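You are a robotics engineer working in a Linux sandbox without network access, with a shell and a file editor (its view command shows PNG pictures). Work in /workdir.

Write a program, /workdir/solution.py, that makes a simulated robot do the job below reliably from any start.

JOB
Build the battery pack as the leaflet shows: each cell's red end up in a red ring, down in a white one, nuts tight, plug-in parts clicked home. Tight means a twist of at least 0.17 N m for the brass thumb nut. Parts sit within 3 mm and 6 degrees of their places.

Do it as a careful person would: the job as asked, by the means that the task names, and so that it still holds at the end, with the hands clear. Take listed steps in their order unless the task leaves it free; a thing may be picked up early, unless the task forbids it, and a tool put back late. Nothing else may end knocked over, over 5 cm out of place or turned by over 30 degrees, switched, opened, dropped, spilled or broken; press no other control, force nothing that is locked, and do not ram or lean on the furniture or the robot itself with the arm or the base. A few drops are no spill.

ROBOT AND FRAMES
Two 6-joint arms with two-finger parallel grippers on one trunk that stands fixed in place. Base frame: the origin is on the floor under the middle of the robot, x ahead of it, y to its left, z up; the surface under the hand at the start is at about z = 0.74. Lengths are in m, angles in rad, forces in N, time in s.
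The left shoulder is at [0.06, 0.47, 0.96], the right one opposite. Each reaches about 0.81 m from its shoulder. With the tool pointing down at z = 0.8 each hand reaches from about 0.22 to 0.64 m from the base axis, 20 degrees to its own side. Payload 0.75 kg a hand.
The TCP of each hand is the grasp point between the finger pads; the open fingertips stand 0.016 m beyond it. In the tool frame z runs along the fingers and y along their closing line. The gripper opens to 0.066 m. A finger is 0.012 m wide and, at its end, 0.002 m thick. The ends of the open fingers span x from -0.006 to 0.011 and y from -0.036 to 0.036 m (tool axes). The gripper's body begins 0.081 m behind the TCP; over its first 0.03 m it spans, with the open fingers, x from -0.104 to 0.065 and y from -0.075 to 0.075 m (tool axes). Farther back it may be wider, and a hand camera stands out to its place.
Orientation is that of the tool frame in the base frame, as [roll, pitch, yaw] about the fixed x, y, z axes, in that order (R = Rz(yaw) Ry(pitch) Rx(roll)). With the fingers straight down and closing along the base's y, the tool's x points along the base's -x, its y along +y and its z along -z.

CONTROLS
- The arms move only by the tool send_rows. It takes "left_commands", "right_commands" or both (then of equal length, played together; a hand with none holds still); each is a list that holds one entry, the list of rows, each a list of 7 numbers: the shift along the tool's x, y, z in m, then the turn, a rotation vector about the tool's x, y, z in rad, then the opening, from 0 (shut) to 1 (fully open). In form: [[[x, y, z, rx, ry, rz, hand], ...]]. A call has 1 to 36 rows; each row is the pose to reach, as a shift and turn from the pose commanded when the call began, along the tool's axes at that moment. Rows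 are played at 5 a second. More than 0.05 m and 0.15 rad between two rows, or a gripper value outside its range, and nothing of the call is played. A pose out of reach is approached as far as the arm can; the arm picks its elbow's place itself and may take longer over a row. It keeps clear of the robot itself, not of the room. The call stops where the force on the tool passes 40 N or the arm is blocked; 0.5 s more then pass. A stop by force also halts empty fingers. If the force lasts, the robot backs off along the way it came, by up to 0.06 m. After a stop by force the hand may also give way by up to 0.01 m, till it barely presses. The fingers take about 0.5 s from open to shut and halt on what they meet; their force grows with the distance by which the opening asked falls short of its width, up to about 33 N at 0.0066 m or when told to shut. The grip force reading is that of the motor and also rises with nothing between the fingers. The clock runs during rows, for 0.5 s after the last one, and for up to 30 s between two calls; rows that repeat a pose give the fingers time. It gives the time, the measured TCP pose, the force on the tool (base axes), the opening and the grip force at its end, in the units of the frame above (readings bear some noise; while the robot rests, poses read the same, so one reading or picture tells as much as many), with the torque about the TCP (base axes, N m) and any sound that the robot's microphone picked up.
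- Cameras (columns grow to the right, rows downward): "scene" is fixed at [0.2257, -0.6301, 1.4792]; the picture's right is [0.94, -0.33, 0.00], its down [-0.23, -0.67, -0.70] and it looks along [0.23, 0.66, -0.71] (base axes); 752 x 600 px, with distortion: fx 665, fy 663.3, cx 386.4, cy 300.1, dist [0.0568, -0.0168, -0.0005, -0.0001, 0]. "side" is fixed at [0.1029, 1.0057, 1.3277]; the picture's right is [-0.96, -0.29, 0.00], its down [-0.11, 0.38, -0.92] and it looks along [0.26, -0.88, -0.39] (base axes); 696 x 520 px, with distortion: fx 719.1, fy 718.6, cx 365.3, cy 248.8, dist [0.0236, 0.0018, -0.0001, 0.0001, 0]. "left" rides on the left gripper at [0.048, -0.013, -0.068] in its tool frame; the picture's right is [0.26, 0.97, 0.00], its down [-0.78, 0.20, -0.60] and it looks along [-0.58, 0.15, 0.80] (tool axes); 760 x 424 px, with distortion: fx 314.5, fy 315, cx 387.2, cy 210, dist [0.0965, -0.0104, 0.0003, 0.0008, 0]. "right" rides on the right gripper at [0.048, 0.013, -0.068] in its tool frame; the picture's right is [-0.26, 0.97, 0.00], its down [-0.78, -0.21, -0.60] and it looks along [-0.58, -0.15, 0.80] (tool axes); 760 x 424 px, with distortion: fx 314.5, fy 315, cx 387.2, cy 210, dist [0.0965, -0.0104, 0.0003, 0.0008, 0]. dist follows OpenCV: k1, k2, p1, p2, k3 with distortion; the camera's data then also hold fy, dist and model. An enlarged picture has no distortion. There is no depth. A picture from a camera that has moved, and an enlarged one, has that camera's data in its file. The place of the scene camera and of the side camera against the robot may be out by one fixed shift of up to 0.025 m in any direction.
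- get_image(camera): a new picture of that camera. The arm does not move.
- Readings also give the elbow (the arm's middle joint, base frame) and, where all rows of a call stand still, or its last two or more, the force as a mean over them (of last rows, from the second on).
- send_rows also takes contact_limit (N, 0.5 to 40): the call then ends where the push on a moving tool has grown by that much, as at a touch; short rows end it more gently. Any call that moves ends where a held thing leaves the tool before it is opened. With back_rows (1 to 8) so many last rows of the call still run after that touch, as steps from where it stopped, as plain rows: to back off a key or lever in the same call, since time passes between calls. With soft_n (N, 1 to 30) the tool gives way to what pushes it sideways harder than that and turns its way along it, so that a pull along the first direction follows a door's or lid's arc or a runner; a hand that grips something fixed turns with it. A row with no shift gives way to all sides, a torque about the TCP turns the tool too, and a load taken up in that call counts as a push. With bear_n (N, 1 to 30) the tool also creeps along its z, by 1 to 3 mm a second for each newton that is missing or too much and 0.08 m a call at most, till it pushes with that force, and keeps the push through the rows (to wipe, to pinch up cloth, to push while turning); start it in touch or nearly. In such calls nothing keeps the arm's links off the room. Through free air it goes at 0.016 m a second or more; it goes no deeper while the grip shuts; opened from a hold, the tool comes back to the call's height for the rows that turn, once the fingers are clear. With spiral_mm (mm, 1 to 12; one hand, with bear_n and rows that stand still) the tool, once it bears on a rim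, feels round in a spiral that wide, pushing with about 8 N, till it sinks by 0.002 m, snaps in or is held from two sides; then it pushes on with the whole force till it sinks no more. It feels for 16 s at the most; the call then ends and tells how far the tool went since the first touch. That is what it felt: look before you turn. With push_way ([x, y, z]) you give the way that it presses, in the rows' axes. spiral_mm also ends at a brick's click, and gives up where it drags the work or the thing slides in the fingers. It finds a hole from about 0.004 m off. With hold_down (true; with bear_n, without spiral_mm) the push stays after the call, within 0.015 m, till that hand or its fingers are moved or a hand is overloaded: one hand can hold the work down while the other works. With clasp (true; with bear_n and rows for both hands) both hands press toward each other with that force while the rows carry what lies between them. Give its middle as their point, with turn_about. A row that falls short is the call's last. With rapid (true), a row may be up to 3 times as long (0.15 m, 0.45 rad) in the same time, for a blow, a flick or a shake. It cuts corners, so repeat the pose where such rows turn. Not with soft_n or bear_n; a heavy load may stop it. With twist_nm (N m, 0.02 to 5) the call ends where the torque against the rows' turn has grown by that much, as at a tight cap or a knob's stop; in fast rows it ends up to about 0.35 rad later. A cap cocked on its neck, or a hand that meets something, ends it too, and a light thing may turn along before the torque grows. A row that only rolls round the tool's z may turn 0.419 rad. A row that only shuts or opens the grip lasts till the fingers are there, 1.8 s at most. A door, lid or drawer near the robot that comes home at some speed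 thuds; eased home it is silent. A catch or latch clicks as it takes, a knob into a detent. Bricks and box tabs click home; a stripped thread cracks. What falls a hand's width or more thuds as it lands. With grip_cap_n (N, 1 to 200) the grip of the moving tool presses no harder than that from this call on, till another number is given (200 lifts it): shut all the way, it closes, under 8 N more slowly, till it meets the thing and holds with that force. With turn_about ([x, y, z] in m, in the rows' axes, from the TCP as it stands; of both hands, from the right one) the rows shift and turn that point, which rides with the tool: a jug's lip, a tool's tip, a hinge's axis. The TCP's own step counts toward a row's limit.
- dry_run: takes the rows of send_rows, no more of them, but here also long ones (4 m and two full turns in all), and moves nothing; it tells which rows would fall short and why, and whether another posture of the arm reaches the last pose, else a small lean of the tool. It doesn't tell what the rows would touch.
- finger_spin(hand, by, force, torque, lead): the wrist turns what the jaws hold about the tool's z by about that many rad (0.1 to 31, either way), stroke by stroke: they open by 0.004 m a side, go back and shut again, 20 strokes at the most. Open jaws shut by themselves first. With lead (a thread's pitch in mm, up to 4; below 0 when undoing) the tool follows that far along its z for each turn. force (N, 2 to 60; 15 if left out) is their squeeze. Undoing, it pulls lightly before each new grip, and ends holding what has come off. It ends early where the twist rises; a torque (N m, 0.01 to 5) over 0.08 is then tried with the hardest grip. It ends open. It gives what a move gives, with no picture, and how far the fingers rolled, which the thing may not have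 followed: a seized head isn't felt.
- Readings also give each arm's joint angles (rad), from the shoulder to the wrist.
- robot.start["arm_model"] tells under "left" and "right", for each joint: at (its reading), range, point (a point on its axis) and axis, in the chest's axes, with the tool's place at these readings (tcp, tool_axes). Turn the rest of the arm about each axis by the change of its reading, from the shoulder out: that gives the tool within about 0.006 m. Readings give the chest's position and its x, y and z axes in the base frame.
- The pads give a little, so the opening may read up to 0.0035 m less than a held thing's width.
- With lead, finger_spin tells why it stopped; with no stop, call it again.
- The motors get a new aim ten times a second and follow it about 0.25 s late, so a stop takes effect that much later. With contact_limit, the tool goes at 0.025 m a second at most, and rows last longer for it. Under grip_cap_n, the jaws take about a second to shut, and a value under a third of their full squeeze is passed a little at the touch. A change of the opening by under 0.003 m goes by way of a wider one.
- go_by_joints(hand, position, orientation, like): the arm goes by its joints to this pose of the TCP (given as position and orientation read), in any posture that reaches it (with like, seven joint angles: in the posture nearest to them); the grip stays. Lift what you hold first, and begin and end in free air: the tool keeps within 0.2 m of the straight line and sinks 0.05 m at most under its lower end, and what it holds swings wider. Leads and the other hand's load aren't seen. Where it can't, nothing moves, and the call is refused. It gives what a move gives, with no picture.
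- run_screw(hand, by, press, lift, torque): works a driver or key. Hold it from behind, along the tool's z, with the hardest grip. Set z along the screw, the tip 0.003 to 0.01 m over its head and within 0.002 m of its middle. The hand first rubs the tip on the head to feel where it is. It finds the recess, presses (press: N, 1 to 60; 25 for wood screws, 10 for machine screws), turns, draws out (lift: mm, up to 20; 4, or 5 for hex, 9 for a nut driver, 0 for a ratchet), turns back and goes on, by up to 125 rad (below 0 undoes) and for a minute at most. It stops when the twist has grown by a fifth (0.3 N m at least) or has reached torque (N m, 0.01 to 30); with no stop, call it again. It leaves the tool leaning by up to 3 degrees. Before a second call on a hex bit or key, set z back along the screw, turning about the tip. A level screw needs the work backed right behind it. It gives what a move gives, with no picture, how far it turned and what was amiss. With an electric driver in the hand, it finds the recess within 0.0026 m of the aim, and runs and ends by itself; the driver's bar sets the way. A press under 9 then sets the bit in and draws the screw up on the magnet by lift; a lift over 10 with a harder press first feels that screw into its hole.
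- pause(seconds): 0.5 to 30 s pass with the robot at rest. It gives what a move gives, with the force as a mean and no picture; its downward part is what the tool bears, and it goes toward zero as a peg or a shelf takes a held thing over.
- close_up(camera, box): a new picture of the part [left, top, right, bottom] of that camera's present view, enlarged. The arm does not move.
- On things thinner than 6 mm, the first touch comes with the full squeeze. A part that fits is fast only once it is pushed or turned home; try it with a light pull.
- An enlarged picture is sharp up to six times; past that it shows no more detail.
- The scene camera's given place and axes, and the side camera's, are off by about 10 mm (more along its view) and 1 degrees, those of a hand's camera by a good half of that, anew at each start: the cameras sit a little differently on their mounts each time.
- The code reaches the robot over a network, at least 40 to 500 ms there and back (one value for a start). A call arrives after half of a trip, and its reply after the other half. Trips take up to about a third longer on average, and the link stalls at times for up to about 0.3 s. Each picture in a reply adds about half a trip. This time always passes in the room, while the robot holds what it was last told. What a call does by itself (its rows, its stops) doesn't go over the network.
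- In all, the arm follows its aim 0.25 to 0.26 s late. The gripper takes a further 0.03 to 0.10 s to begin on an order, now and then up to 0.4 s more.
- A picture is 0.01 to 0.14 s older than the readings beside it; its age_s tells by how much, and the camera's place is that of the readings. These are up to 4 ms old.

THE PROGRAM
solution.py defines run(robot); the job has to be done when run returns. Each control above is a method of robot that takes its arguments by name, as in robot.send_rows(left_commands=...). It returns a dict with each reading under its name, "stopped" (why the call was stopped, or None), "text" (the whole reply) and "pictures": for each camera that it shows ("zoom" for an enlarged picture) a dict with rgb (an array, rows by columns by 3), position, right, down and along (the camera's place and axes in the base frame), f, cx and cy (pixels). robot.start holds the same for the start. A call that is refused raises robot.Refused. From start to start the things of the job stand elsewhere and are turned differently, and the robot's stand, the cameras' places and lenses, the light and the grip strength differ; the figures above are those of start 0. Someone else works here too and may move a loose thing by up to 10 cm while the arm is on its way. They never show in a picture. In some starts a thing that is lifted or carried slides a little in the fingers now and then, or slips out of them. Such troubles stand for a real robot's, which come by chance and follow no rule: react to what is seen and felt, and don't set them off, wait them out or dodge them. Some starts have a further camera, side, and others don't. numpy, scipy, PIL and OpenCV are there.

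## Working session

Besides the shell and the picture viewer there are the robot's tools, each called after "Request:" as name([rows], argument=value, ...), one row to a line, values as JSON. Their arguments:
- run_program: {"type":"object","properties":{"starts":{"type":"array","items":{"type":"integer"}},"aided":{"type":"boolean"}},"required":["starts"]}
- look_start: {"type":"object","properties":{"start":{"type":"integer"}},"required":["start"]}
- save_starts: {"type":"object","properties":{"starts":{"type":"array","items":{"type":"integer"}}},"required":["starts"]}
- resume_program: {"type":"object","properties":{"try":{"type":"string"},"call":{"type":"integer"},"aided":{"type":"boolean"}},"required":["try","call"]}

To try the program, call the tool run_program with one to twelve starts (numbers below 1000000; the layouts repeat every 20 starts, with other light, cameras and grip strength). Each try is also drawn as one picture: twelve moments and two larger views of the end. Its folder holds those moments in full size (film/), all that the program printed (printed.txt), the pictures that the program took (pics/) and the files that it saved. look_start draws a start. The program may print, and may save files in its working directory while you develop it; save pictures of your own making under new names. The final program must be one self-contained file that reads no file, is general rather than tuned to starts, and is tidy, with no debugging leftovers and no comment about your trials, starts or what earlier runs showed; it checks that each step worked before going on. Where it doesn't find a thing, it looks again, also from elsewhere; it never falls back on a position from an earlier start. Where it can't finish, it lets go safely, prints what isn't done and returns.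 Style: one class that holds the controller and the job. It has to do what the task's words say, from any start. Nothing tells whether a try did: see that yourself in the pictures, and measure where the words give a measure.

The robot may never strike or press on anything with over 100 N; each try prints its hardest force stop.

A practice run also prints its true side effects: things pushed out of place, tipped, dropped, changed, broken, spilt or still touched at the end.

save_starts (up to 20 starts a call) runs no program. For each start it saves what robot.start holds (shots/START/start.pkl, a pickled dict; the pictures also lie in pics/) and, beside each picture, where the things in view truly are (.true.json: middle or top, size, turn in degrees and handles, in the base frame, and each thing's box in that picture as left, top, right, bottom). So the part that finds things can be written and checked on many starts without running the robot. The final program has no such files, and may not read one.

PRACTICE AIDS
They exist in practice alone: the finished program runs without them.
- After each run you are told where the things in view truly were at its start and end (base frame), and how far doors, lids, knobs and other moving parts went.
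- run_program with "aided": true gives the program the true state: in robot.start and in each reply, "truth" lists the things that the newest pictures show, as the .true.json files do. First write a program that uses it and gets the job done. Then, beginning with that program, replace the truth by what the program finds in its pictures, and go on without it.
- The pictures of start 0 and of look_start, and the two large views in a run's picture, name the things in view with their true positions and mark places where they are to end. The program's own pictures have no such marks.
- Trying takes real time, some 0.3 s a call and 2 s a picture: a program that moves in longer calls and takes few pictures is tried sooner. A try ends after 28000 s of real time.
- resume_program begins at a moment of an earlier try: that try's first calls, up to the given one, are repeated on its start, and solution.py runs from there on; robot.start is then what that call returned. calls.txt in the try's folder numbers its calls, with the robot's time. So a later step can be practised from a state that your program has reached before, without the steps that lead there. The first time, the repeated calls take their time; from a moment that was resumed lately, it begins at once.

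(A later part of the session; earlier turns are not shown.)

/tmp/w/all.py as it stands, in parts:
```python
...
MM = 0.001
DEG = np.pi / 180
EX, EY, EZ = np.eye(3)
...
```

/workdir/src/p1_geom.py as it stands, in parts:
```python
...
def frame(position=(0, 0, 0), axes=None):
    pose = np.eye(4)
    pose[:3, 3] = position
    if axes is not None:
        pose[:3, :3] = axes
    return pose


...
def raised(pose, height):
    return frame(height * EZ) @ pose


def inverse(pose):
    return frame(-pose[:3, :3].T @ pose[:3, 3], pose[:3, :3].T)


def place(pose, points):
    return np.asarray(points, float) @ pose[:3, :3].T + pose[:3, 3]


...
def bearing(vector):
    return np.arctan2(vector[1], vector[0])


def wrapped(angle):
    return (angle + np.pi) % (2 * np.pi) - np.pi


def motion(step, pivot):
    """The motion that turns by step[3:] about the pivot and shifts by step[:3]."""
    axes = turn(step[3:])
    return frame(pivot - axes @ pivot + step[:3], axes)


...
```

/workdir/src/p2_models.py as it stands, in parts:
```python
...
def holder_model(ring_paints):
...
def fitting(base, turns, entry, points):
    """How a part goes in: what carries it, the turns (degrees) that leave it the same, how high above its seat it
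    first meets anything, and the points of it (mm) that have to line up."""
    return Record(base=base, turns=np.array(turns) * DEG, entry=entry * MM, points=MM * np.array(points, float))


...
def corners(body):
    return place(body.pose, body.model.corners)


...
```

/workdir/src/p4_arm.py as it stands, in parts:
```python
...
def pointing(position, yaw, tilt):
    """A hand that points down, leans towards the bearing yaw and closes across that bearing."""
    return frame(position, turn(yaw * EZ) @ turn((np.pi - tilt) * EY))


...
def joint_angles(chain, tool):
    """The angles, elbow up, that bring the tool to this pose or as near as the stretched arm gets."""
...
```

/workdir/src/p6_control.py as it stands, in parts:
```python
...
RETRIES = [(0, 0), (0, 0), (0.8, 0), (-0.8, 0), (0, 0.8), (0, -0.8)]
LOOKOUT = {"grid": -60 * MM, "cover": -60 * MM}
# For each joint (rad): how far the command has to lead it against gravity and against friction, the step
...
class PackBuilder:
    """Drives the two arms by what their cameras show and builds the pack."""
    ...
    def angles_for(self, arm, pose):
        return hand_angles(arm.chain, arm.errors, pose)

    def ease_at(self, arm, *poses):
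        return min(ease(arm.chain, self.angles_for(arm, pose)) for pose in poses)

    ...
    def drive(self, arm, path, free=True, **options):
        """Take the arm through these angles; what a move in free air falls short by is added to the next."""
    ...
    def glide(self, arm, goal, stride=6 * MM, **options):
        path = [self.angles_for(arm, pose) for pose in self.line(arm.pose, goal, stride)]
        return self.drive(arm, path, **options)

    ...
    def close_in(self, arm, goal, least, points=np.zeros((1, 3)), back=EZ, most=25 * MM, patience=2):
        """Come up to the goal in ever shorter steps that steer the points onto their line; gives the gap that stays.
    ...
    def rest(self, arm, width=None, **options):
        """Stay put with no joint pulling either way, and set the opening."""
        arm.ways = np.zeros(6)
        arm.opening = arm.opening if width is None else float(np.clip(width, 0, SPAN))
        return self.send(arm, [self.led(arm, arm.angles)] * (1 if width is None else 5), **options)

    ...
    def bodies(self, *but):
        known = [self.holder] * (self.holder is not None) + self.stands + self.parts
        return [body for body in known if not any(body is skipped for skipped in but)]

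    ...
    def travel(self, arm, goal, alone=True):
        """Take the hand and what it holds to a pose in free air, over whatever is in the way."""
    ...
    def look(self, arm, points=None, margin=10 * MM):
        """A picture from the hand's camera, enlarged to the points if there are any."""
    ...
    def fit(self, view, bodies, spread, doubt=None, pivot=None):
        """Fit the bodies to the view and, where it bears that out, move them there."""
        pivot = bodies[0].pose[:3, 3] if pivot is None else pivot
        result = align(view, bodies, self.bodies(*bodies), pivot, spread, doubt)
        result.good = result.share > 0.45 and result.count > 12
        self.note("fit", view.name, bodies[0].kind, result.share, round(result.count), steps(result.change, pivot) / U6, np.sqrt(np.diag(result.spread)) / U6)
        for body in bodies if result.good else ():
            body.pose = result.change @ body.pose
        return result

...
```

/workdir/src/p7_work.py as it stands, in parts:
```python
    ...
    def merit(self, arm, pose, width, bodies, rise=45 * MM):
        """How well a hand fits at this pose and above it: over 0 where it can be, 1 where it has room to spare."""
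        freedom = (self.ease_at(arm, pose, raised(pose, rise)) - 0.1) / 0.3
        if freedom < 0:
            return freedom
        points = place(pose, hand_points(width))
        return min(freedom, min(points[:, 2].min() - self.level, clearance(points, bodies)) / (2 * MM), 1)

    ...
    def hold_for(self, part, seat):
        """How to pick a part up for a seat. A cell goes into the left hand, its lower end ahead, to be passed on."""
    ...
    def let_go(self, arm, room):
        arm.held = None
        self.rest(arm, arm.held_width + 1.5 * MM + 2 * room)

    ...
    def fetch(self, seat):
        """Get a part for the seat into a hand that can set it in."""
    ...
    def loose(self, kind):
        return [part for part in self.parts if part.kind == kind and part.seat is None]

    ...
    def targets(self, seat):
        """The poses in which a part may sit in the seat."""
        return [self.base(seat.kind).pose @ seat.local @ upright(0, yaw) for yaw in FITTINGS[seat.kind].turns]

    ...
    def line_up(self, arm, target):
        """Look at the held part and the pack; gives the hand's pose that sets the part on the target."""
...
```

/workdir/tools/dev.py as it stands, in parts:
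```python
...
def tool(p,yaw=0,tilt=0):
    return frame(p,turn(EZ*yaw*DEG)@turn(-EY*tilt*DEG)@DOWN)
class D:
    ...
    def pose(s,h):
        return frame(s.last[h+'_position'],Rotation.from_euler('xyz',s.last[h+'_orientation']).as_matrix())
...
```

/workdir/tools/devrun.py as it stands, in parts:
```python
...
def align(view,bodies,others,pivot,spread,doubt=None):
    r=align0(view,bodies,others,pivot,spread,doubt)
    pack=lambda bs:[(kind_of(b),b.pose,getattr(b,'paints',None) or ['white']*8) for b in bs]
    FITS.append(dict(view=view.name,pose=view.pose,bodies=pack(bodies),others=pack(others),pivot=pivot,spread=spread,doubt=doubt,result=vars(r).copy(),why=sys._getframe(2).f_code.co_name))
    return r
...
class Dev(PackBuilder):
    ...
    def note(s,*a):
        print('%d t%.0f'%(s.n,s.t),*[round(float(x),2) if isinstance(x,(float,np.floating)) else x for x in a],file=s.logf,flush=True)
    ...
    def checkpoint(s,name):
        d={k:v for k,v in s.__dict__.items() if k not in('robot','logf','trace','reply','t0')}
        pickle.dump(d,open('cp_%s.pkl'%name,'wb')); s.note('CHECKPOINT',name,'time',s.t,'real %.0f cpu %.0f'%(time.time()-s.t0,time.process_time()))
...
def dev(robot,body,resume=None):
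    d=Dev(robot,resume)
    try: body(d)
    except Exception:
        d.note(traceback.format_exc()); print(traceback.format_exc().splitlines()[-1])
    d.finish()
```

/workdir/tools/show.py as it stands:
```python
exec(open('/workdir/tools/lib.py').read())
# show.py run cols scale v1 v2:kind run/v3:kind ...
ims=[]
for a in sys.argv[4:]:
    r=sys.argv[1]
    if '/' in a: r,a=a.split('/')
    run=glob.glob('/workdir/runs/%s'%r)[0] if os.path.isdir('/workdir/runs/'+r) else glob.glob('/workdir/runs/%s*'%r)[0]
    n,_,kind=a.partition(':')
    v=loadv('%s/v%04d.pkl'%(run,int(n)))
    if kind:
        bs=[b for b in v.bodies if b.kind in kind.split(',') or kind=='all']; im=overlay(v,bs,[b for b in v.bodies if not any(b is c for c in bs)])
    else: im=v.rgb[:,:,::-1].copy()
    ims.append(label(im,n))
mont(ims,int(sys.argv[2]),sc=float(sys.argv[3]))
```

```bash
cd /workdir; cut -c1-150 runs/018_start4/log.txt
```

```text
444 t774 resumed /workdir/runs/017_start4/cp_seat9.pkl
444 t774 SEAT plate [30.  0. 13.] 1.0
444 t774 hold plate left 0.74 10.4 18.0 90.0 [  0.  -11.   11.5]
446 t786 fit v0446 plate 0.98 203 [ 0.2  0.   0.1 -0.4 -0.2 -0. ] [0.1 0.  0.1 0.2 0.2 0.1]
447 t788   step left 25.0 [-1.9 -0.4 21.6 -0.3  0.5  0.2] [-3.2, 1.3, 3.3]
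448 t789   step left 11.89 [ 0.4 -0.4 10.2  0.2 -0.2 -0.3] [-2.1, 2.0, 2.4]
449 t790   step left 6.0 [ 0.4 -0.5  3.5  0.2 -0.2 -0.3] [-2.1, 1.7, 3.4]
450 t791   step left 3.5 [-1.  -0.5 -1.1  0.2  0.2 -0.3] [-4.2, 1.7, 2.2]
451 t793 gripped plate 10.2
454 t799 fit v0454 plate 0.69 73 [-0.1 -0.6 -0.4  0.  -0.1  0.5] [0.1 0.1 0.1 0.2 0.2 0.2]
454 t799 grip [-8.3  0.1  8.9] [-17.6  -0.  -54.5]
455 t801   step left 22.46 [ 3.6 -3.5 22.  -0.7 -0.8  0.3] [0.0, -0.6, 2.0]
456 t802   step left 12.13 [-2.8  3.4  5.9  0.6  0.6 -0.1] [1.5, -1.9, 2.2]
457 t804   step left 4.0 [-2.1  2.1  2.8  0.2  0.4 -0.3] [-1.0, 0.5, 2.1]
458 t805   step left 2.79 [-1.   1.7  1.6  0.1  0.3  0.1] [-7.1, 9.9, 6.1]
459 t806   step left 2.0 [ 0.5 -0.6  2.  -0.5 -0.2  0.1] [-3.4, 3.7, 6.7]
460 t807   step left 2.0 [ 1.5 -1.6  2.1 -0.7 -0.4  0.2] [-1.1, 2.2, 8.3]
462 t811 hold plate right 0.73 10.4 15.0 270.0 [ 0.  11.  11.5]
465 t820 fit v0465 plate 0.93 194 [-0.9 -0.4  0.1  0.6  0.7 -0.3] [0.  0.1 0.2 0.2 0.2 0.1]
466 t822   step right 19.59 [ 0.  -0.9 15.8 -0.4 -0.   0. ] [-2.5, -1.8, 2.6]
467 t823   step right 8.67 [-0.3 -1.2  6.8 -0.6  0.2 -0. ] [-2.4, -2.4, 3.5]
468 t825   step right 6.0 [ 0.9  1.   2.5  0.1 -0.3  0. ] [0.7, 1.3, 2.9]
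469 t826   step right 2.46 [-0.1 -0.5 -0.7 -0.1 -0.1 -0.2] [-0.6, -0.5, 2.9]
470 t827 gripped plate 10.2
473 t835 fit v0473 plate 0.65 68 [ 0.9  0.7 -0.2  0.1 -0.2 -0.2] [0.1 0.1 0.1 0.3 0.2 0.2]
473 t835 grip [-9.2 -0.   9. ] [-14.5   0.1 -55.4]
473 t835 pack v0473 0.64 297 [ 0.2  0.6 -0.8  0.1 -0.2 -0.1] [0.1 0.  0.1 0.1 0.2 0.1]
473 t835 pack v0473 0.73 95 [-0.2  0.3  0.4 -0.  -0.   0.4] [0.1 0.1 0.1 0.1 0.1 0.1]
474 t837   step right 10.0 [-2.4 -0.8  5.9 -0.2  0.3 -0.1] [-0.2, 0.1, 3.0]
475 t839   step right 5.86 [-0.4  0.5  1.   0.1 -0.2 -0. ] [1.2, 0.7, 2.1]
476 t840   step right 2.0 [-0.5  0.8  0.   0.1 -0.2  0.1] [0.5, 0.9, 2.4]
477 t840 fit v0477 plate 0.54 57 [-1.8  0.4 -0.3 -1.8 -5.  -0.5] [0.1 0.1 0.1 0.3 0.2 0.2]
477 t840 grip [-8.5 -0.   8. ] [ -9.6   1.9 -56.4]
477 t840 pack v0477 0.47 163 [ 0.1  0.7 -0.8  0.2 -0.2  0. ] [0.1 0.  0.1 0.1 0.2 0.1]
477 t840 pack v0477 0.72 70 [-0.2  0.3  0.3 -0.  -0.   0.4] [0.1 0.1 0.1 0.1 0.1 0.1]
478 t842   step right 7.23 [ 0.4 -0.9  3.6  0.2 -3.4 -0.1] [0.1, 1.1, 2.8]
479 t843   step right 2.5 [-1.4 -0.5 -1.3  0.5 -2.3  0.2] [-0.2, 1.0, 2.1]
479 t843 entry
480 t844   step right 2.5 [-1.8 -0.9 -0.4  0.9 -1.8  0.3] [-7.3, -6.5, 0.3]
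480 t844 entered
481 t845   step right 3.63 [ 0.4  0.8  5.9  1.5 -2.   0.1] [0.0, 0.7, 2.8]
482 t846   step right 3.23 [ 0.6  0.7  4.7  1.4 -1.8  0.2] [-10.3, -8.4, 4.0]
484 t850   step right 10.0 [ 0.7 -1.9 -0.7 -0.3 -0.  -0.4] [3.1, 1.8, 2.7]
485 t850 fit v0485 plate 0.59 64 [ 1.8 -0.4  0.   1.9  4.9  0.6] [0.1 0.  0.1 0.2 0.2 0.2]
485 t850 grip [-9.1  0.1  8.9] [-14.4   0.  -55.4]
485 t850 pack v0485 0.45 159 [ 0.6  0.7 -0.8  0.1 -0.2 -0.1] [0.1 0.  0.1 0.1 0.2 0.1]
485 t850 pack v0485 0.73 70 [-0.2  0.3  0.3 -0.   0.   0.1] [0.1 0.1 0.1 0.1 0.1 0.1]
486 t852   step right 5.86 [0.3 0.3 5.9 0.7 3.2 0.4] [3.1, 2.6, 2.5]
487 t853   step right 3.27 [-0.   0.4  4.1 -0.2  2.1  0. ] [2.8, 1.8, 2.4]
488 t854   step right 2.5 [ 0.2  0.3  3.9 -0.7  1.5 -0. ] [-3.1, -2.5, 1.2]
489 t855   step right 2.5 [ 0.8  0.3  0.3 -0.7  1.2 -0.2] [2.6, 1.1, 2.9]
489 t855 entry
490 t857   step right 2.5 [ 0.2  0.5  3.1 -1.   0.9 -0.2] [1.3, 0.6, 2.0]
491 t858   step right 2.5 [-0.4 -0.1  0.2 -1.1  0.9 -0.2] [0.6, -0.4, 1.6]
491 t858 entered
492 t859   step right 3.96 [-1.1 -0.1  2.7 -1.   0.9 -0.1] [-3.0, -2.7, 1.0]
493 t860   step right 2.69 [-0.7 -0.1  2.1 -0.9  0.9 -0.2] [-7.5, -7.1, 3.4]
494 t862   step right 2.08 [ 0.9  0.4  2.  -0.6  0.6 -0.2] [-2.1, -3.4, 5.1]
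497 t865 pack v0497 0.66 303 [0.3 0.3 0.2 0.1 0.  0.2] [0.1 0.1 0.1 0.1 0.2 0.1]
497 t865 pack v0497 0.78 127 [ 0.2  0.6 -0.3 -0.  -0.  -0. ] [0.1 0.1 0.1 0.1 0.1 0.1]
497 t865 fit v0497 plate 0.76 160 [-0.9  0.2  0.4  0.3 -1.8  0.3] [0.1 0.1 0.2 0.2 0.3 0.1]
497 t865 CHECKPOINT seat10 time 865.4 real 117 cpu 15
497 t865 SEAT cover [ 0.  0. 90.] 1.0
497 t865 hold cover right 0.49 59.0 33.0 180.0 [0.  0.  4.5]
499 t872 fit v0499 cover 0.89 240 [-0.2  0.5  0.1 -0.1  0.3 -0.1] [0.  0.2 0.1 0.1 0.2 0.1]
500 t874   step right 24.56 [ 0.7  0.9 21.4  0.1 -0.2  0.2] [-5.7, -1.7, 2.9]
501 t876   step right 11.79 [ 1.9  0.9  9.9  0.2 -0.5  0.2] [-4.8, -0.7, 3.4]
502 t877   step right 6.0 [ 1.3 -0.2  3.2 -0.2 -0.2 -0.1] [-1.7, -0.8, 4.1]
503 t878   step right 3.2 [ 0.8 -0.   0.1 -0.2 -0.1  0.1] [-4.0, -0.4, 3.7]
504 t880 gripped cover 58.3
507 t885 fit v0507 cover 0.83 234 [ 0.6  1.7 -0.1  0.1 -0.1  0.1] [0.  0.2 0.  0.1 0.2 0. ]
507 t885 grip [ 1.2 -0.  -0.1] [-30.9  -0.  -48.2]
507 t885 pack v0507 1.0 23 [ 0.6  1.7 -0.8 -0.3  0.   0.1] [0.4 0.3 0.4 0.2 0.3 0.2]
507 t885 pack v0507 0.0 0 [0. 0. 0. 0. 0. 0.] [0.5 0.5 0.3 0.1 0.1 0.3]
509 t890   step right 13.76 [-0.6  0.6 10.1  0.2  0.4 -0.1] [0.7, 0.9, 2.4]
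510 t892   step right 5.56 [-1.2  0.5  4.8  0.3  0.3  0.1] [1.3, 0.6, 2.7]
511 t893   step right 2.62 [-0.  -0.2  0.1  0.2 -0.1 -0.3] [2.3, -0.3, 1.7]
511 t893 entry
512 t894   step right 2.5 [-0.2 -0.2  1.7  0.1 -0.2 -0.1] [1.7, 0.6, 1.7]
513 t895   step right 2.0 [-0.   0.1  1.1  0.2 -0.3 -0.1] [1.2, -0.5, 1.7]
514 t896   step right 2.0 [-1.  -0.2 -3.5  0.1  0.   0.1] [-6.9, -4.5, -0.1]
514 t896 entered
515 t897   step right 5.23 [-0.7  0.1  4.5  0.   0.1  0.1] [-4.9, -2.9, 2.5]
516 t899   step right 3.0 [-0.3  0.1  3.1  0.1  0.1  0.4] [-4.8, -3.5, 3.1]
517 t900   step right 3.0 [ 0.5  0.7  2.7  0.1 -0.1 -0. ] [-1.3, -3.6, 7.4]
518 t901   step right 2.73 [ 0.6  0.8  2.6  0.4 -0.1 -0. ] [0.8, -2.9, 12.3]
522 t906 pack v0522 0.55 138 [ 0.1  0.6 -0.3 -0.1  0.1  0.1] [0.3 0.6 0.8 0.2 0.1 0.1]
522 t906 pack v0522 0.72 80 [-0.1  0.1 -0.1 -0.  -0.  -0.1] [0.2 0.2 0.3 0.1 0.1 0.2]
522 t906 fit v0522 cover 0.84 264 [ 0.4  0.2  0.6  0.  -0.   0. ] [0.2 0.2 0.2 0.1 0.2 0.1]
522 t906 CHECKPOINT seat11 time 906.2 real 184 cpu 19
541 t923 probe
541 t923 CHECKPOINT end time 922.6 real 220 cpu 20
```

```bash
cd /workdir; ls runs/018_start4/v05[2-4]*.pkl | sed 's/.*v0//;s/.pkl//' | tr '\n' ' '; python3 tools/show.py 018_start4 3 0.62 507:all 522:all 524 525 526 527 528 530 531 532 533 534 536 537 538 539 541
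```

```text
522 524 525 526 527 528 529 530 531 532 533 535 536 537 538 539 541 Traceback (most recent call last):
  File "/workdir/tools/show.py", line 9, in <module>
    v=loadv('%s/v%04d.pkl'%(run,int(n)))
  File "<string>", line 20, in loadv
FileNotFoundError: [Errno 2] No such file or directory: '/workdir/runs/018_start4/v0534.pkl'
```

View /workdir/v/m.png

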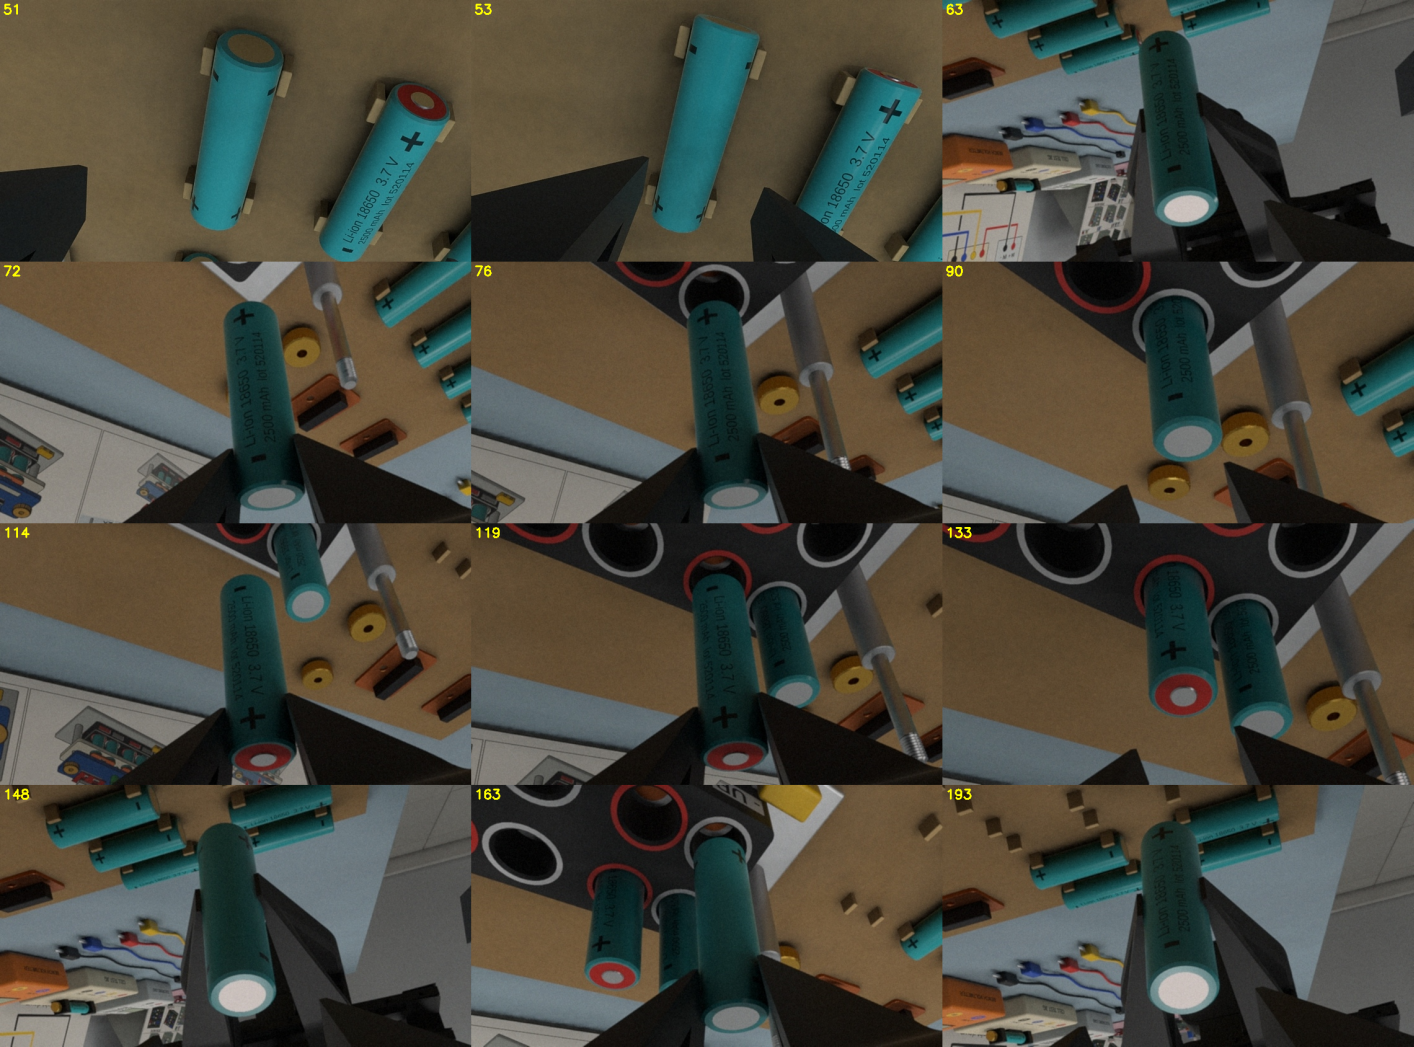

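```bash
cd /workdir; python3 tools/show.py 018_start4 3 0.66 507:all 522:all 524 525 526 527 528 531 532 533 537 541
```

```text
(no output)
```

View /workdir/v/m.png

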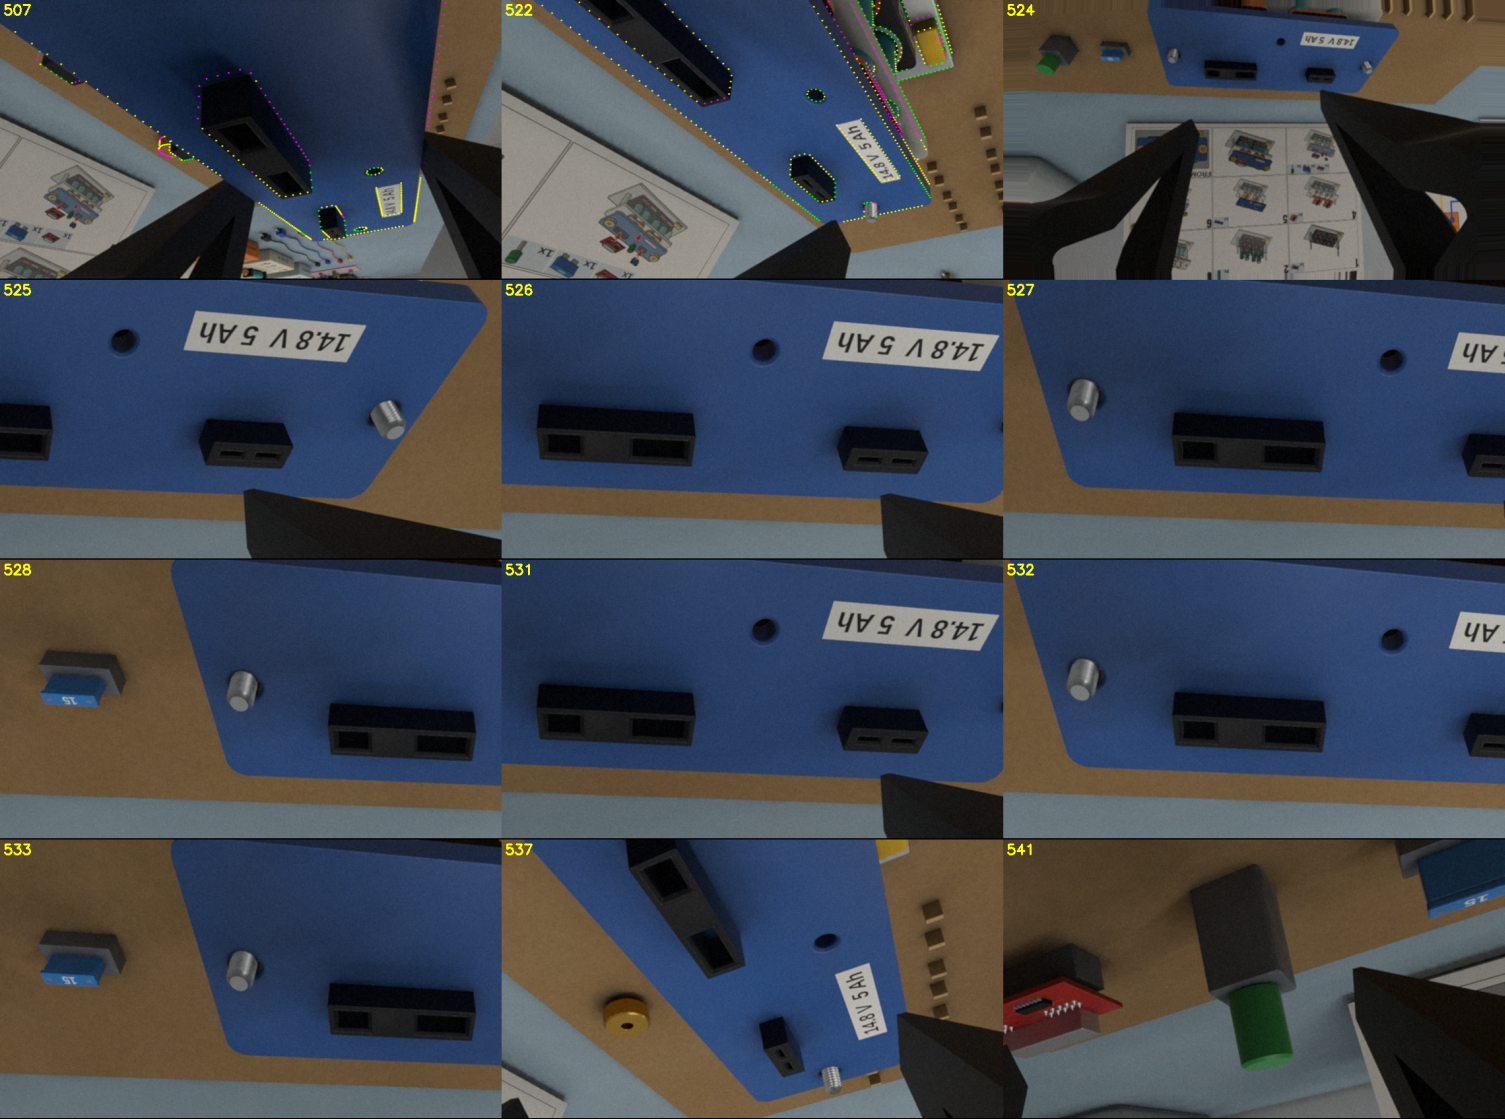

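```bash
cd /workdir; cat >> tools/lib.py <<'E'
def loadcp(f):
    d=PackBuilder.__new__(PackBuilder); d.__dict__.update(pickle.load(open('/workdir/runs/'+f,'rb'))); d.note=lambda *a:None
    for p in d.parts: p.model=MODELS[p.kind]
    d.holder.model=holder_model(d.holder.paints)
    for st,(k,sp) in zip(d.seats[8:],SEATS): st.kind=k; st.local=frame(MM*np.array(sp))
    return d
E
cat > /tmp/t.py <<'E'
exec(open('/workdir/tools/lib.py').read())
d=loadcp('018_start4/cp_seat11.pkl')
for seat in d.seats[12:14]:
    T=d.targets(seat)[0]
    for arm in d.arms:
        for tilt in range(0,46,5):
            row=''
            for yaw in range(-180,180,10):
                h=pointing(place(T,[0,0,.010]),yaw*DEG,tilt*DEG)@frame(PAD*EZ)
                m=d.merit(arm,h,23.6*MM+7*MM,d.bodies(),20*MM); e=d.ease_at(arm,h)
                row+='#' if m>.3 else '+' if m>0 else 'c' if e>.12 else '.'
            if row.strip('.'): print(T[:3,3],arm.side[0],'%2d'%tilt,row)
for seat in d.seats[12:]:
    for p in d.loose(seat.kind):
        t=time.time(); h=d.hold_for(p,seat); print(seat.kind,p.pose[:3,3],h.merit,h.merit>-9 and (h.arm.side,h.tilt/DEG,h.yaw/DEG,h.width),round(time.time()-t,1))
E
python3 /tmp/t.py
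```

```text
[0.5  0.02 0.84] l 15 .............cc.....................
[0.5  0.02 0.84] l 20 ..........+######+..................
[0.5  0.02 0.84] l 25 .........##########.................
[0.5  0.02 0.84] l 30 ........+##########+................
[0.5  0.02 0.84] l 35 ........############................
[0.5  0.02 0.84] l 40 .......+####+..+####................
[0.5  0.02 0.84] l 45 .......+###+....####+...............
[0.5  0.02 0.84] r 25 ....................c+###+..........
[0.5  0.02 0.84] r 30 ...................+#######.........
[0.5  0.02 0.84] r 35 ..................+#########........
[0.5  0.02 0.84] r 40 ..................####+++###+.......
[0.5  0.02 0.84] r 45 ..................###....+###.......
[ 0.5  -0.13  0.84] r  0 ###..+#########+#################+##
[ 0.5  -0.13  0.84] r  5 ##+..+#########+#################+##
[ 0.5  -0.13  0.84] r 10 .........c+#######################+c
[ 0.5  -0.13  0.84] r 15 ...........+#####################+..
[ 0.5  -0.13  0.84] r 20 ............####################+...
[ 0.5  -0.13  0.84] r 25 ............+#++################c...
[ 0.5  -0.13  0.84] r 30 ............+#+c#####+++########....
[ 0.5  -0.13  0.84] r 35 ............c#+c####+...+#######....
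[ 0.5  -0.13  0.84] r 40 .............++c###+.....#######....
[ 0.5  -0.13  0.84] r 45 .............ccc+##+.....######+....
nut [0.56 0.07 0.75] 0.31322671181903805 ('left', np.float64(27.0), 135.0, 0.023600000000000003) 0.6
nut [0.61 0.07 0.75] -0.11700699295551575 ('left', np.float64(36.0), 180.0, 0.023600000000000003) 0.4
nut [0.56 0.07 0.75] -inf False 0.7
nut [0.61 0.07 0.75] -inf False 0.4
board [ 0.56 -0.33  0.76] 0.5749514693543547 ('right', np.float64(14.999999999999998), 90.0, 0.03) 0.1
fuse [ 0.57 -0.22  0.75] 0.0081152852458789 ('right', np.float64(36.0), 0.0, 0.005) 0.2
probe [ 0.57 -0.27  0.75] 0.8209943445579408 ('right', np.float64(14.999999999999998), 210.0, 0.0128) 0.9
```

```bash
cd /workdir; python3 - <<'E'
p='src/p6_control.py'; s=open(p).read()
s=s.replace('''        result = align(view, bodies, self.bodies(*bodies), pivot, spread, doubt)
        result.good''','''        result = align(view, bodies, self.bodies(*bodies), pivot, spread)
        if doubt and result.share < 0.8:
            farther = align(view, bodies, self.bodies(*bodies), pivot, spread, doubt)
            result = farther if farther.share > result.share + 0.08 else result
        result.good''')
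s=s.replace('LOOKOUT = {"grid": -60 * MM, "cover": -60 * MM}','LOOKOUT = {"grid": -60 * MM, "cover": -85 * MM}')
open(p,'w').write(s)
E
cat > solution.py <<'E'
exec(open('/workdir/tools/devrun.py').read())
def body(d):
    seat=d.seats[12]
    arm=d.fetch(seat); part=arm.held; fitting=FITTINGS['nut']
    T=d.targets(seat)[0]; tilt=np.arccos(-arm.pose[2,2])
    goals=[t@inverse(arm.grip) for t in d.targets(seat)]
    goal=min(goals,key=lambda g:abs(wrapped(bearing(g[:3,2])+5*DEG))); target=goal@arm.grip
    d.travel(arm,raised(goal,32*MM)); goal=d.line_up(arm,target)
    points=place(arm.grip,fitting.points)
    d.close_in(arm, raised(goal, 19 * MM), 10 * MM, points); goal=d.line_up(arm,target)
    d.close_in(arm, raised(goal, 7*MM), 2.5 * MM, points)
    d.close_in(arm, goal, 2.5 * MM, points)
    d.checkpoint('onstud')
    axis=place(goal,points[0])
    def st(w):
        r=d.reply; M=np.array(r[arm.side+'_ft_torque'])
        d.note(w,'yaw',bearing(arm.pose[:3,2])/DEG,'nut',(place(arm.pose,points[0])-axis)/MM,'F',r[arm.side+'_force'],'M',M.tolist(),'Mz',M@arm.tool[:3,2],'w',arm.width/MM,'gf',r[arm.side+'_grip_force'],'lead',(joint_angles(arm.chain,arm.sent)-arm.angles)*1e3)
    def at(yaw,h): return raised(motion(np.r_[0,0,0,yaw*EZ],axis)@goal,h)
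    h=(place(arm.pose,points[0])-axis)[2]
    for k in range(6):
        for a,b in ((0,-40),(-40,-80)):
            d.drive(arm,[d.angles_for(arm,at(y*DEG,h)) for y in np.linspace(a,b,7)[1:]],free=False); st('turn')
        d.rest(arm,33*MM) if arm.held is None else d.let_go(arm,4*MM)
        st('open'); d.look(arm,corners(part))
        d.drive(arm,[d.angles_for(arm,at(y*DEG,h+5*MM)) for y in np.linspace(-80,0,12)]); st('back')
        d.close_in(arm,at(0,h),4*MM,points); d.look(arm,corners(part)); d.rest(arm,0); st('shut')
    d.rest(arm,33*MM); d.glide(arm,raised(arm.pose,30*MM)); d.look(arm,corners(part))
def run(robot): dev(robot,body,'/workdir/runs/018_start4/cp_*.pkl')
E
```

```text
(no output)
```

Request:
resume_program(try="018_start4", call=522)

```text
start 4: the program ran to its end; ended at 1015 s after 73 calls; force stops 0; side effects: none; picture: runs/019_start4/film.png
truly, at the start (base frame, m): teal lithium cell middle [0.375, 0.245, 0.757], turned 90.0 degrees; teal lithium cell middle [0.375, 0.195, 0.757], turned 90.0 degrees; teal lithium cell middle [0.375, 0.145, 0.757], turned 90.0 degrees; teal lithium cell middle [0.375, 0.095, 0.757], turned 90.0 degrees; teal lithium cell middle [0.475, 0.245, 0.757], turned 90.0 degrees; teal lithium cell middle [0.475, 0.195, 0.757], turned 90.0 degrees; teal lithium cell middle [0.475, 0.145, 0.757], turned 90.0 degrees; teal lithium cell middle [0.475, 0.095, 0.757], turned 90.0 degrees; cell spacer grid middle [0.365, -0.272, 0.769], turned -90.0 degrees; copper contact plate middle [0.585, 0.225, 0.756], turned -90.0 degrees; copper contact plate middle [0.585, 0.14, 0.756], turned -90.0 degrees; battery pack cover middle [0.46, -0.272, 0.767], turned -90.0 degrees; brass thumb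 nut middle [0.555, 0.078, 0.754], turned 90.0 degrees; brass thumb nut middle [0.61, 0.078, 0.754], turned 90.0 degrees; green temperature probe middle [0.57, -0.262, 0.772], turned -90.0 degrees; blue blade fuse middle [0.57, -0.21, 0.761], turned -90.0 degrees
truly, at the end (base frame, m): teal lithium cell middle [0.49, -0.065, 0.791], turned 134.0 degrees; teal lithium cell middle [0.49, -0.031, 0.791], turned 148.0 degrees; teal lithium cell middle [0.49, -0.005, 0.791], turned -44.0 degrees; teal lithium cell middle [0.525, -0.005, 0.791], turned 151.0 degrees; teal lithium cell middle [0.49, -0.091, 0.791], turned 178.0 degrees; teal lithium cell middle [0.524, -0.091, 0.791], turned -29.0 degrees; teal lithium cell middle [0.524, -0.065, 0.791], turned 136.0 degrees; cell spacer grid middle [0.507, -0.048, 0.821], turned 90.0 degrees; copper contact plate middle [0.507, -0.078, 0.831], turned 90.0 degrees; copper contact plate middle [0.507, -0.018, 0.831], turned -90.0 degrees; battery pack cover middle [0.507, -0.048, 0.847], turned -90.0 degrees; brass thumb nut middle [0.507, 0.024, 0.857], turned 9.0 degrees; brass thumb nut middle [0.61, 0.078, 0.754], turned 90.0 degrees; green temperature probe middle [0.57, -0.262, 0.772], turned -90.0 degrees; red protection module middle [0.57, -0.33, 0.76], turned -90.0 degrees; battery pack base middle [0.507, -0.048, 0.801], turned -90.0 degrees
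```

```bash
cd /workdir; cut -c1-190 runs/019_start4/log.txt
```

```text
522 t906 resumed /workdir/runs/018_start4/cp_seat11.pkl
522 t906 hold nut left 0.31 23.6 27.0 135.0 [ 0.  0. 10.]
525 t915 fit v0525 nut 0.62 59 [-0.1 -0.3 -0.1  0.2  0.6  0. ] [0.2 0.2 0.2 0.5 0.5 8. ]
526 t917   step left 16.72 [-0.2 -1.2 14.3  0.   0.1 -0.4] [-10.7, 8.6, 2.4]
527 t918   step left 7.86 [ 0.8 -0.6  7.3  0.1  0.  -0. ] [-8.8, 6.9, 3.8]
528 t919   step left 6.0 [ 1.6 -1.1  3.   0.1 -0.1  0.1] [-3.9, 4.0, 2.6]
529 t920   step left 2.99 [ 1.1 -1.4 -1.  -0.2 -0.1  0.2] [-2.8, 1.9, 2.8]
530 t922 gripped nut 22.6
533 t928 fit v0533 nut 1.0 64 [-0.9 -0.3  0.1  0.3  1.2  0. ] [0.2 0.1 0.1 0.3 0.2 1.5]
533 t928 grip [5.8 0.1 1.6] [-27.1  -0.3 -50.5]
533 t928 pack v0533 0.83 88 [0.8 0.5 0.3 0.  0.1 0. ] [0.1 0.  0.1 0.2 0.1 0.1]
533 t928 pack v0533 0.0 0 [0. 0. 0. 0. 0. 0.] [0.5 0.5 0.3 0.1 0.1 0.3]
534 t929   step left 10.47 [-1.   2.2  2.5  0.6  0.3 -0. ] [14.5, -17.1, -0.6]
535 t930   step left 2.55 [-0.1  0.6  3.2  0.1  0.1  0. ] [4.3, -5.3, -2.0]
536 t932   step left 3.17 [ 0.4 -0.7  0.6 -0.3 -0.2 -0.4] [12.5, -14.7, 0.1]
537 t932 fit v0537 nut 0.98 63 [ 0.   0.  -0.   0.1 -0.  -0. ] [0.2 0.1 0.1 0.3 0.2 1.5]
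537 t932 grip [5.8 0.2 1.6] [-27.1  -0.3 -50.5]
537 t932 pack v0537 0.79 90 [ 0.7  0.6 -0.1 -0.   0.1 -0. ] [0.1 0.  0.1 0.1 0.1 0.1]
537 t932 pack v0537 0.0 0 [0. 0. 0. 0. 0. 0.] [0.5 0.5 0.3 0.1 0.1 0.3]
538 t934   step left 7.29 [ 0.1 -0.5  6.7  0.  -0.1  0.3] [-5.9, 7.9, 1.2]
539 t935   step left 3.69 [ 0.1 -0.3  3.5  0.1  0.   0.2] [1.2, 0.2, 2.4]
540 t936   step left 2.5 [ 0.5 -0.7  2.3  0.  -0.1  0.3] [1.5, -0.5, 3.0]
541 t937   step left 2.3 [ 0.2 -0.4  0.5  0.2  0.   0.1] [0.3, -2.5, 3.6]
542 t938   step left 4.12 [ 0.  -0.4  6.   0.4 -0.1 -0. ] [1.0, -2.4, 8.8]
543 t939   step left 3.29 [ 0.3 -0.4  5.9  0.5 -0.4 -0.1] [0.3, -4.2, 13.7]
544 t940   step left 3.23 [ 0.4 -0.5  5.8  0.3 -0.5 -0.4] [0.1, -3.6, 14.9]
544 t940 CHECKPOINT onstud time 940.5 real 52 cpu 2
545 t942 turn yaw -41.96 nut [ 0.7 -0.7  5.5] F [5.1, -6.7, 5.9] M [0.39, 0.06, 0.0] Mz 0.12 w 22.6 gf 22.8 lead [  4.1 -18.2  -1.   -9.7  -3.    3.5]
546 t944 turn yaw -81.94 nut [ 0.6 -1.   5.4] F [-14.5, 11.7, 6.4] M [0.05, -0.35, 0.05] Mz 0.12 w 22.6 gf 23.1 lead [  1.2   6.8 -23.2   5.8   6.8  -9.3]
547 t946 open yaw -82.42 nut [ 1.3 -1.  -1.2] F [6.2, -5.2, 1.4] M [0.15, 0.07, -0.08] Mz 0.05 w 32.5 gf 0.3 lead [  1.7 -16.5 -10.6  -2.2   3.1  -1.8]
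549 t949 back yaw -1.59 nut [-0.5  2.   0.1] F [-11.0, 14.1, -0.3] M [-0.23, -0.03, -0.1] Mz -0.02 w 32.5 gf 0.1 lead [ -2.2   1.9 -38.7  -0.3  17.8   4.1]
551 t951 shut yaw -1.15 nut [-1.6  0.4  0.5] F [2.6, -4.7, 0.2] M [0.24, -0.05, 0.11] Mz 0.01 w 22.6 gf 23.4 lead [  2.2 -16.8 -17.4  -1.3   5.1   5.1]
552 t953 turn yaw -41.29 nut [-0.9  0.8  0.1] F [10.9, -10.8, -1.2] M [0.28, 0.13, 0.01] Mz 0.05 w 22.6 gf 23.1 lead [  0.5 -34.9 -13.4  -5.6  -0.3   2.8]
553 t955 turn yaw -82.47 nut [-0.6  0.9  0.3] F [-15.0, 11.7, 0.4] M [-0.03, -0.38, 0.11] Mz 0.07 w 22.6 gf 23.4 lead [  0.6 -13.1 -24.7 -11.7   3.3  -2.5]
554 t957 open yaw -82.75 nut [-0.  -1.3  5.8] F [-13.7, 10.6, -0.3] M [-0.16, -0.13, 0.07] Mz -0.01 w 32.5 gf 0.2 lead [ -0.6 -10.4 -13.8   0.1   2.2   3.9]
556 t960 back yaw -0.94 nut [ 0.  -0.3 10.9] F [-10.7, 13.4, -0.4] M [-0.2, -0.03, -0.08] Mz -0.02 w 32.5 gf 0.0 lead [ -2.4  -5.3 -23.    4.    5.3  -6.5]
557 t961   step left 4.0 [-0.3 -0.7 -1.2  0.   0.3  0.3] [-6.2, 6.9, 2.2]
559 t963 shut yaw -0.02 nut [-0.6  0.2  4.5] F [-0.6, 0.7, -1.9] M [0.04, 0.03, 0.02] Mz 0.0 w 22.6 gf 22.8 lead [ -0.7 -24.4  -9.9   1.4  -2.5   7.6]
560 t965 turn yaw -40.89 nut [-0.6  0.1  4. ] F [11.6, -12.1, -1.1] M [0.24, 0.13, 0.04] Mz 0.01 w 22.6 gf 22.6 lead [  2.9 -38.7  -0.5  -7.5  -7.1   9.2]
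561 t967 turn yaw -81.7 nut [-0.9 -0.1  4.4] F [-13.2, 10.6, -0.3] M [-0.04, -0.33, 0.13] Mz 0.03 w 22.6 gf 22.8 lead [  2.8 -12.5 -20.1  -7.6   3.4   2.2]
562 t968 open yaw -82.34 nut [-2.   1.   3.9] F [-8.0, 6.0, -2.7] M [-0.13, -0.08, 0.09] Mz -0.05 w 32.5 gf 0.0 lead [ -0.4 -20.3 -16.8  -1.5  -0.8  -0.5]
564 t972 back yaw -1.63 nut [ 0.4  0.2 13.5] F [-10.9, 14.0, -0.1] M [-0.2, -0.05, -0.1] Mz -0.0 w 32.5 gf 0.1 lead [ -4.   -5.5 -20.6  10.5   5.4  -6.4]
565 t973   step left 4.25 [-0.7  0.9  0.6  0.3 -0.2  0.1] [3.3, -5.0, 3.1]
567 t975 shut yaw -0.35 nut [-2.1  1.   6.5] F [-1.7, 1.5, -1.1] M [0.13, 0.13, 0.13] Mz -0.05 w 22.9 gf 23.3 lead [  0.4 -21.8 -13.6   4.2  -3.9   3.2]
568 t977 turn yaw -40.76 nut [1.7 1.7 6.2] F [8.5, -8.4, 0.8] M [0.39, 0.12, 0.04] Mz 0.07 w 22.9 gf 23.6 lead [ -0.5 -32.3  -8.  -12.8  -5.7   7.5]
569 t979 turn yaw -81.84 nut [2.2 1.4 6.4] F [-13.8, 10.5, -0.6] M [0.0, -0.38, 0.07] Mz 0.11 w 22.9 gf 22.7 lead [ -4.   -8.8 -25.3  -2.1   4.9 -11.1]
570 t980 open yaw -81.78 nut [ 2.9 -0.3  9.5] F [3.5, -3.1, -0.9] M [0.06, -0.06, 0.01] Mz 0.02 w 32.9 gf 0.1 lead [  1.  -15.9 -19.2  -2.    7.7  -2.1]
572 t984 back yaw -2.03 nut [ 1.  -0.7 14.1] F [-9.2, 10.8, 0.1] M [-0.12, 0.02, -0.03] Mz -0.03 w 32.9 gf 0.0 lead [ -2.6  -1.7 -28.8   2.6  11.9   6.3]
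573 t985   step left 4.59 [ 0.5  0.   2.2  0.1  0.2 -0.2] [-2.7, 2.4, 1.8]
574 t986   step left 2.21 [-0.5  0.9 -1.6  0.4  0.4 -0.2] [3.4, -2.8, 2.6]
576 t988 shut yaw -0.75 nut [-0.3  1.1  4.1] F [1.7, -0.5, -0.8] M [-0.05, -0.09, -0.08] Mz 0.05 w 22.6 gf 23.9 lead [ -2.7 -22.3 -14.5   1.4   3.   -1.2]
577 t990 turn yaw -40.62 nut [1.  2.6 3.9] F [9.2, -9.1, 0.8] M [0.39, 0.11, 0.05] Mz 0.06 w 22.6 gf 23.0 lead [ -3.2 -32.5 -12.8  -8.    0.7   4.2]
578 t992 turn yaw -80.89 nut [1.9 3.3 4. ] F [-12.8, 10.6, -0.4] M [-0.02, -0.3, 0.07] Mz 0.07 w 22.6 gf 22.7 lead [ -5.8  -6.  -33.7  -3.6  12.   -6.1]
579 t993 open yaw -80.66 nut [2.2 2.7 2.6] F [11.1, -8.3, 0.6] M [0.18, 0.11, -0.07] Mz 0.03 w 32.5 gf 0.3 lead [ -1.2 -22.2 -17.4   1.3   8.4  -5. ]
581 t996 back yaw -1.54 nut [ 0.4 -0.7 13.2] F [-10.8, 14.8, -1.1] M [-0.22, -0.05, -0.08] Mz -0.03 w 32.5 gf 0.0 lead [ -1.7  -2.9 -28.5  -1.1  10.7   3. ]
582 t998   step left 4.08 [-0.8 -0.5  0.1 -0.1 -0.1  0.1] [2.3, -3.1, 3.1]
584 t999 shut yaw -1.05 nut [-0.3  0.8  5.4] F [6.9, -8.6, 0.8] M [0.23, 0.02, 0.13] Mz -0.01 w 22.6 gf 23.2 lead [ -0.8 -20.6 -18.8  -3.4   5.8   9.9]
585 t1001 turn yaw -41.5 nut [0.7 2.6 5.1] F [5.5, -5.5, -0.9] M [0.3, -0.08, 0.05] Mz 0.08 w 22.6 gf 23.0 lead [ -3.1 -30.5 -13.4  -0.1  -0.6  -6. ]
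586 t1003 turn yaw -81.45 nut [2.5 3.2 5.2] F [-14.0, 10.9, -0.6] M [-0.12, -0.31, 0.13] Mz 0.02 w 22.6 gf 22.9 lead [ -4.3 -10.3 -22.7  -9.3   3.1  -0.7]
587 t1005 open yaw -82.0 nut [1.8 2.9 6. ] F [1.7, -0.6, 0.0] M [0.17, 0.11, -0.09] Mz 0.04 w 32.5 gf 0.0 lead [  0.5 -18.8 -18.3  -0.5   3.4  -0.1]
589 t1008 back yaw -1.06 nut [-0.1  0.3 13.4] F [-12.0, 15.9, -1.3] M [-0.21, -0.07, -0.07] Mz -0.04 w 32.5 gf 0.1 lead [ -1.4  -6.1 -20.7   4.1   1.5  -4.4]
590 t1009   step left 4.19 [-0.9  0.9  0.3  0.   0.2 -0. ] [-6.6, 9.0, 0.8]
592 t1011 shut yaw -0.91 nut [-1.5  0.8  6.1] F [-4.5, 7.2, 0.3] M [-0.1, -0.24, -0.11] Mz 0.05 w 22.6 gf 23.5 lead [  0.2 -17.3 -25.5   1.8   7.2   4.5]
595 t1015 CHECKPOINT end time 1015.1 real 209 cpu 3
```

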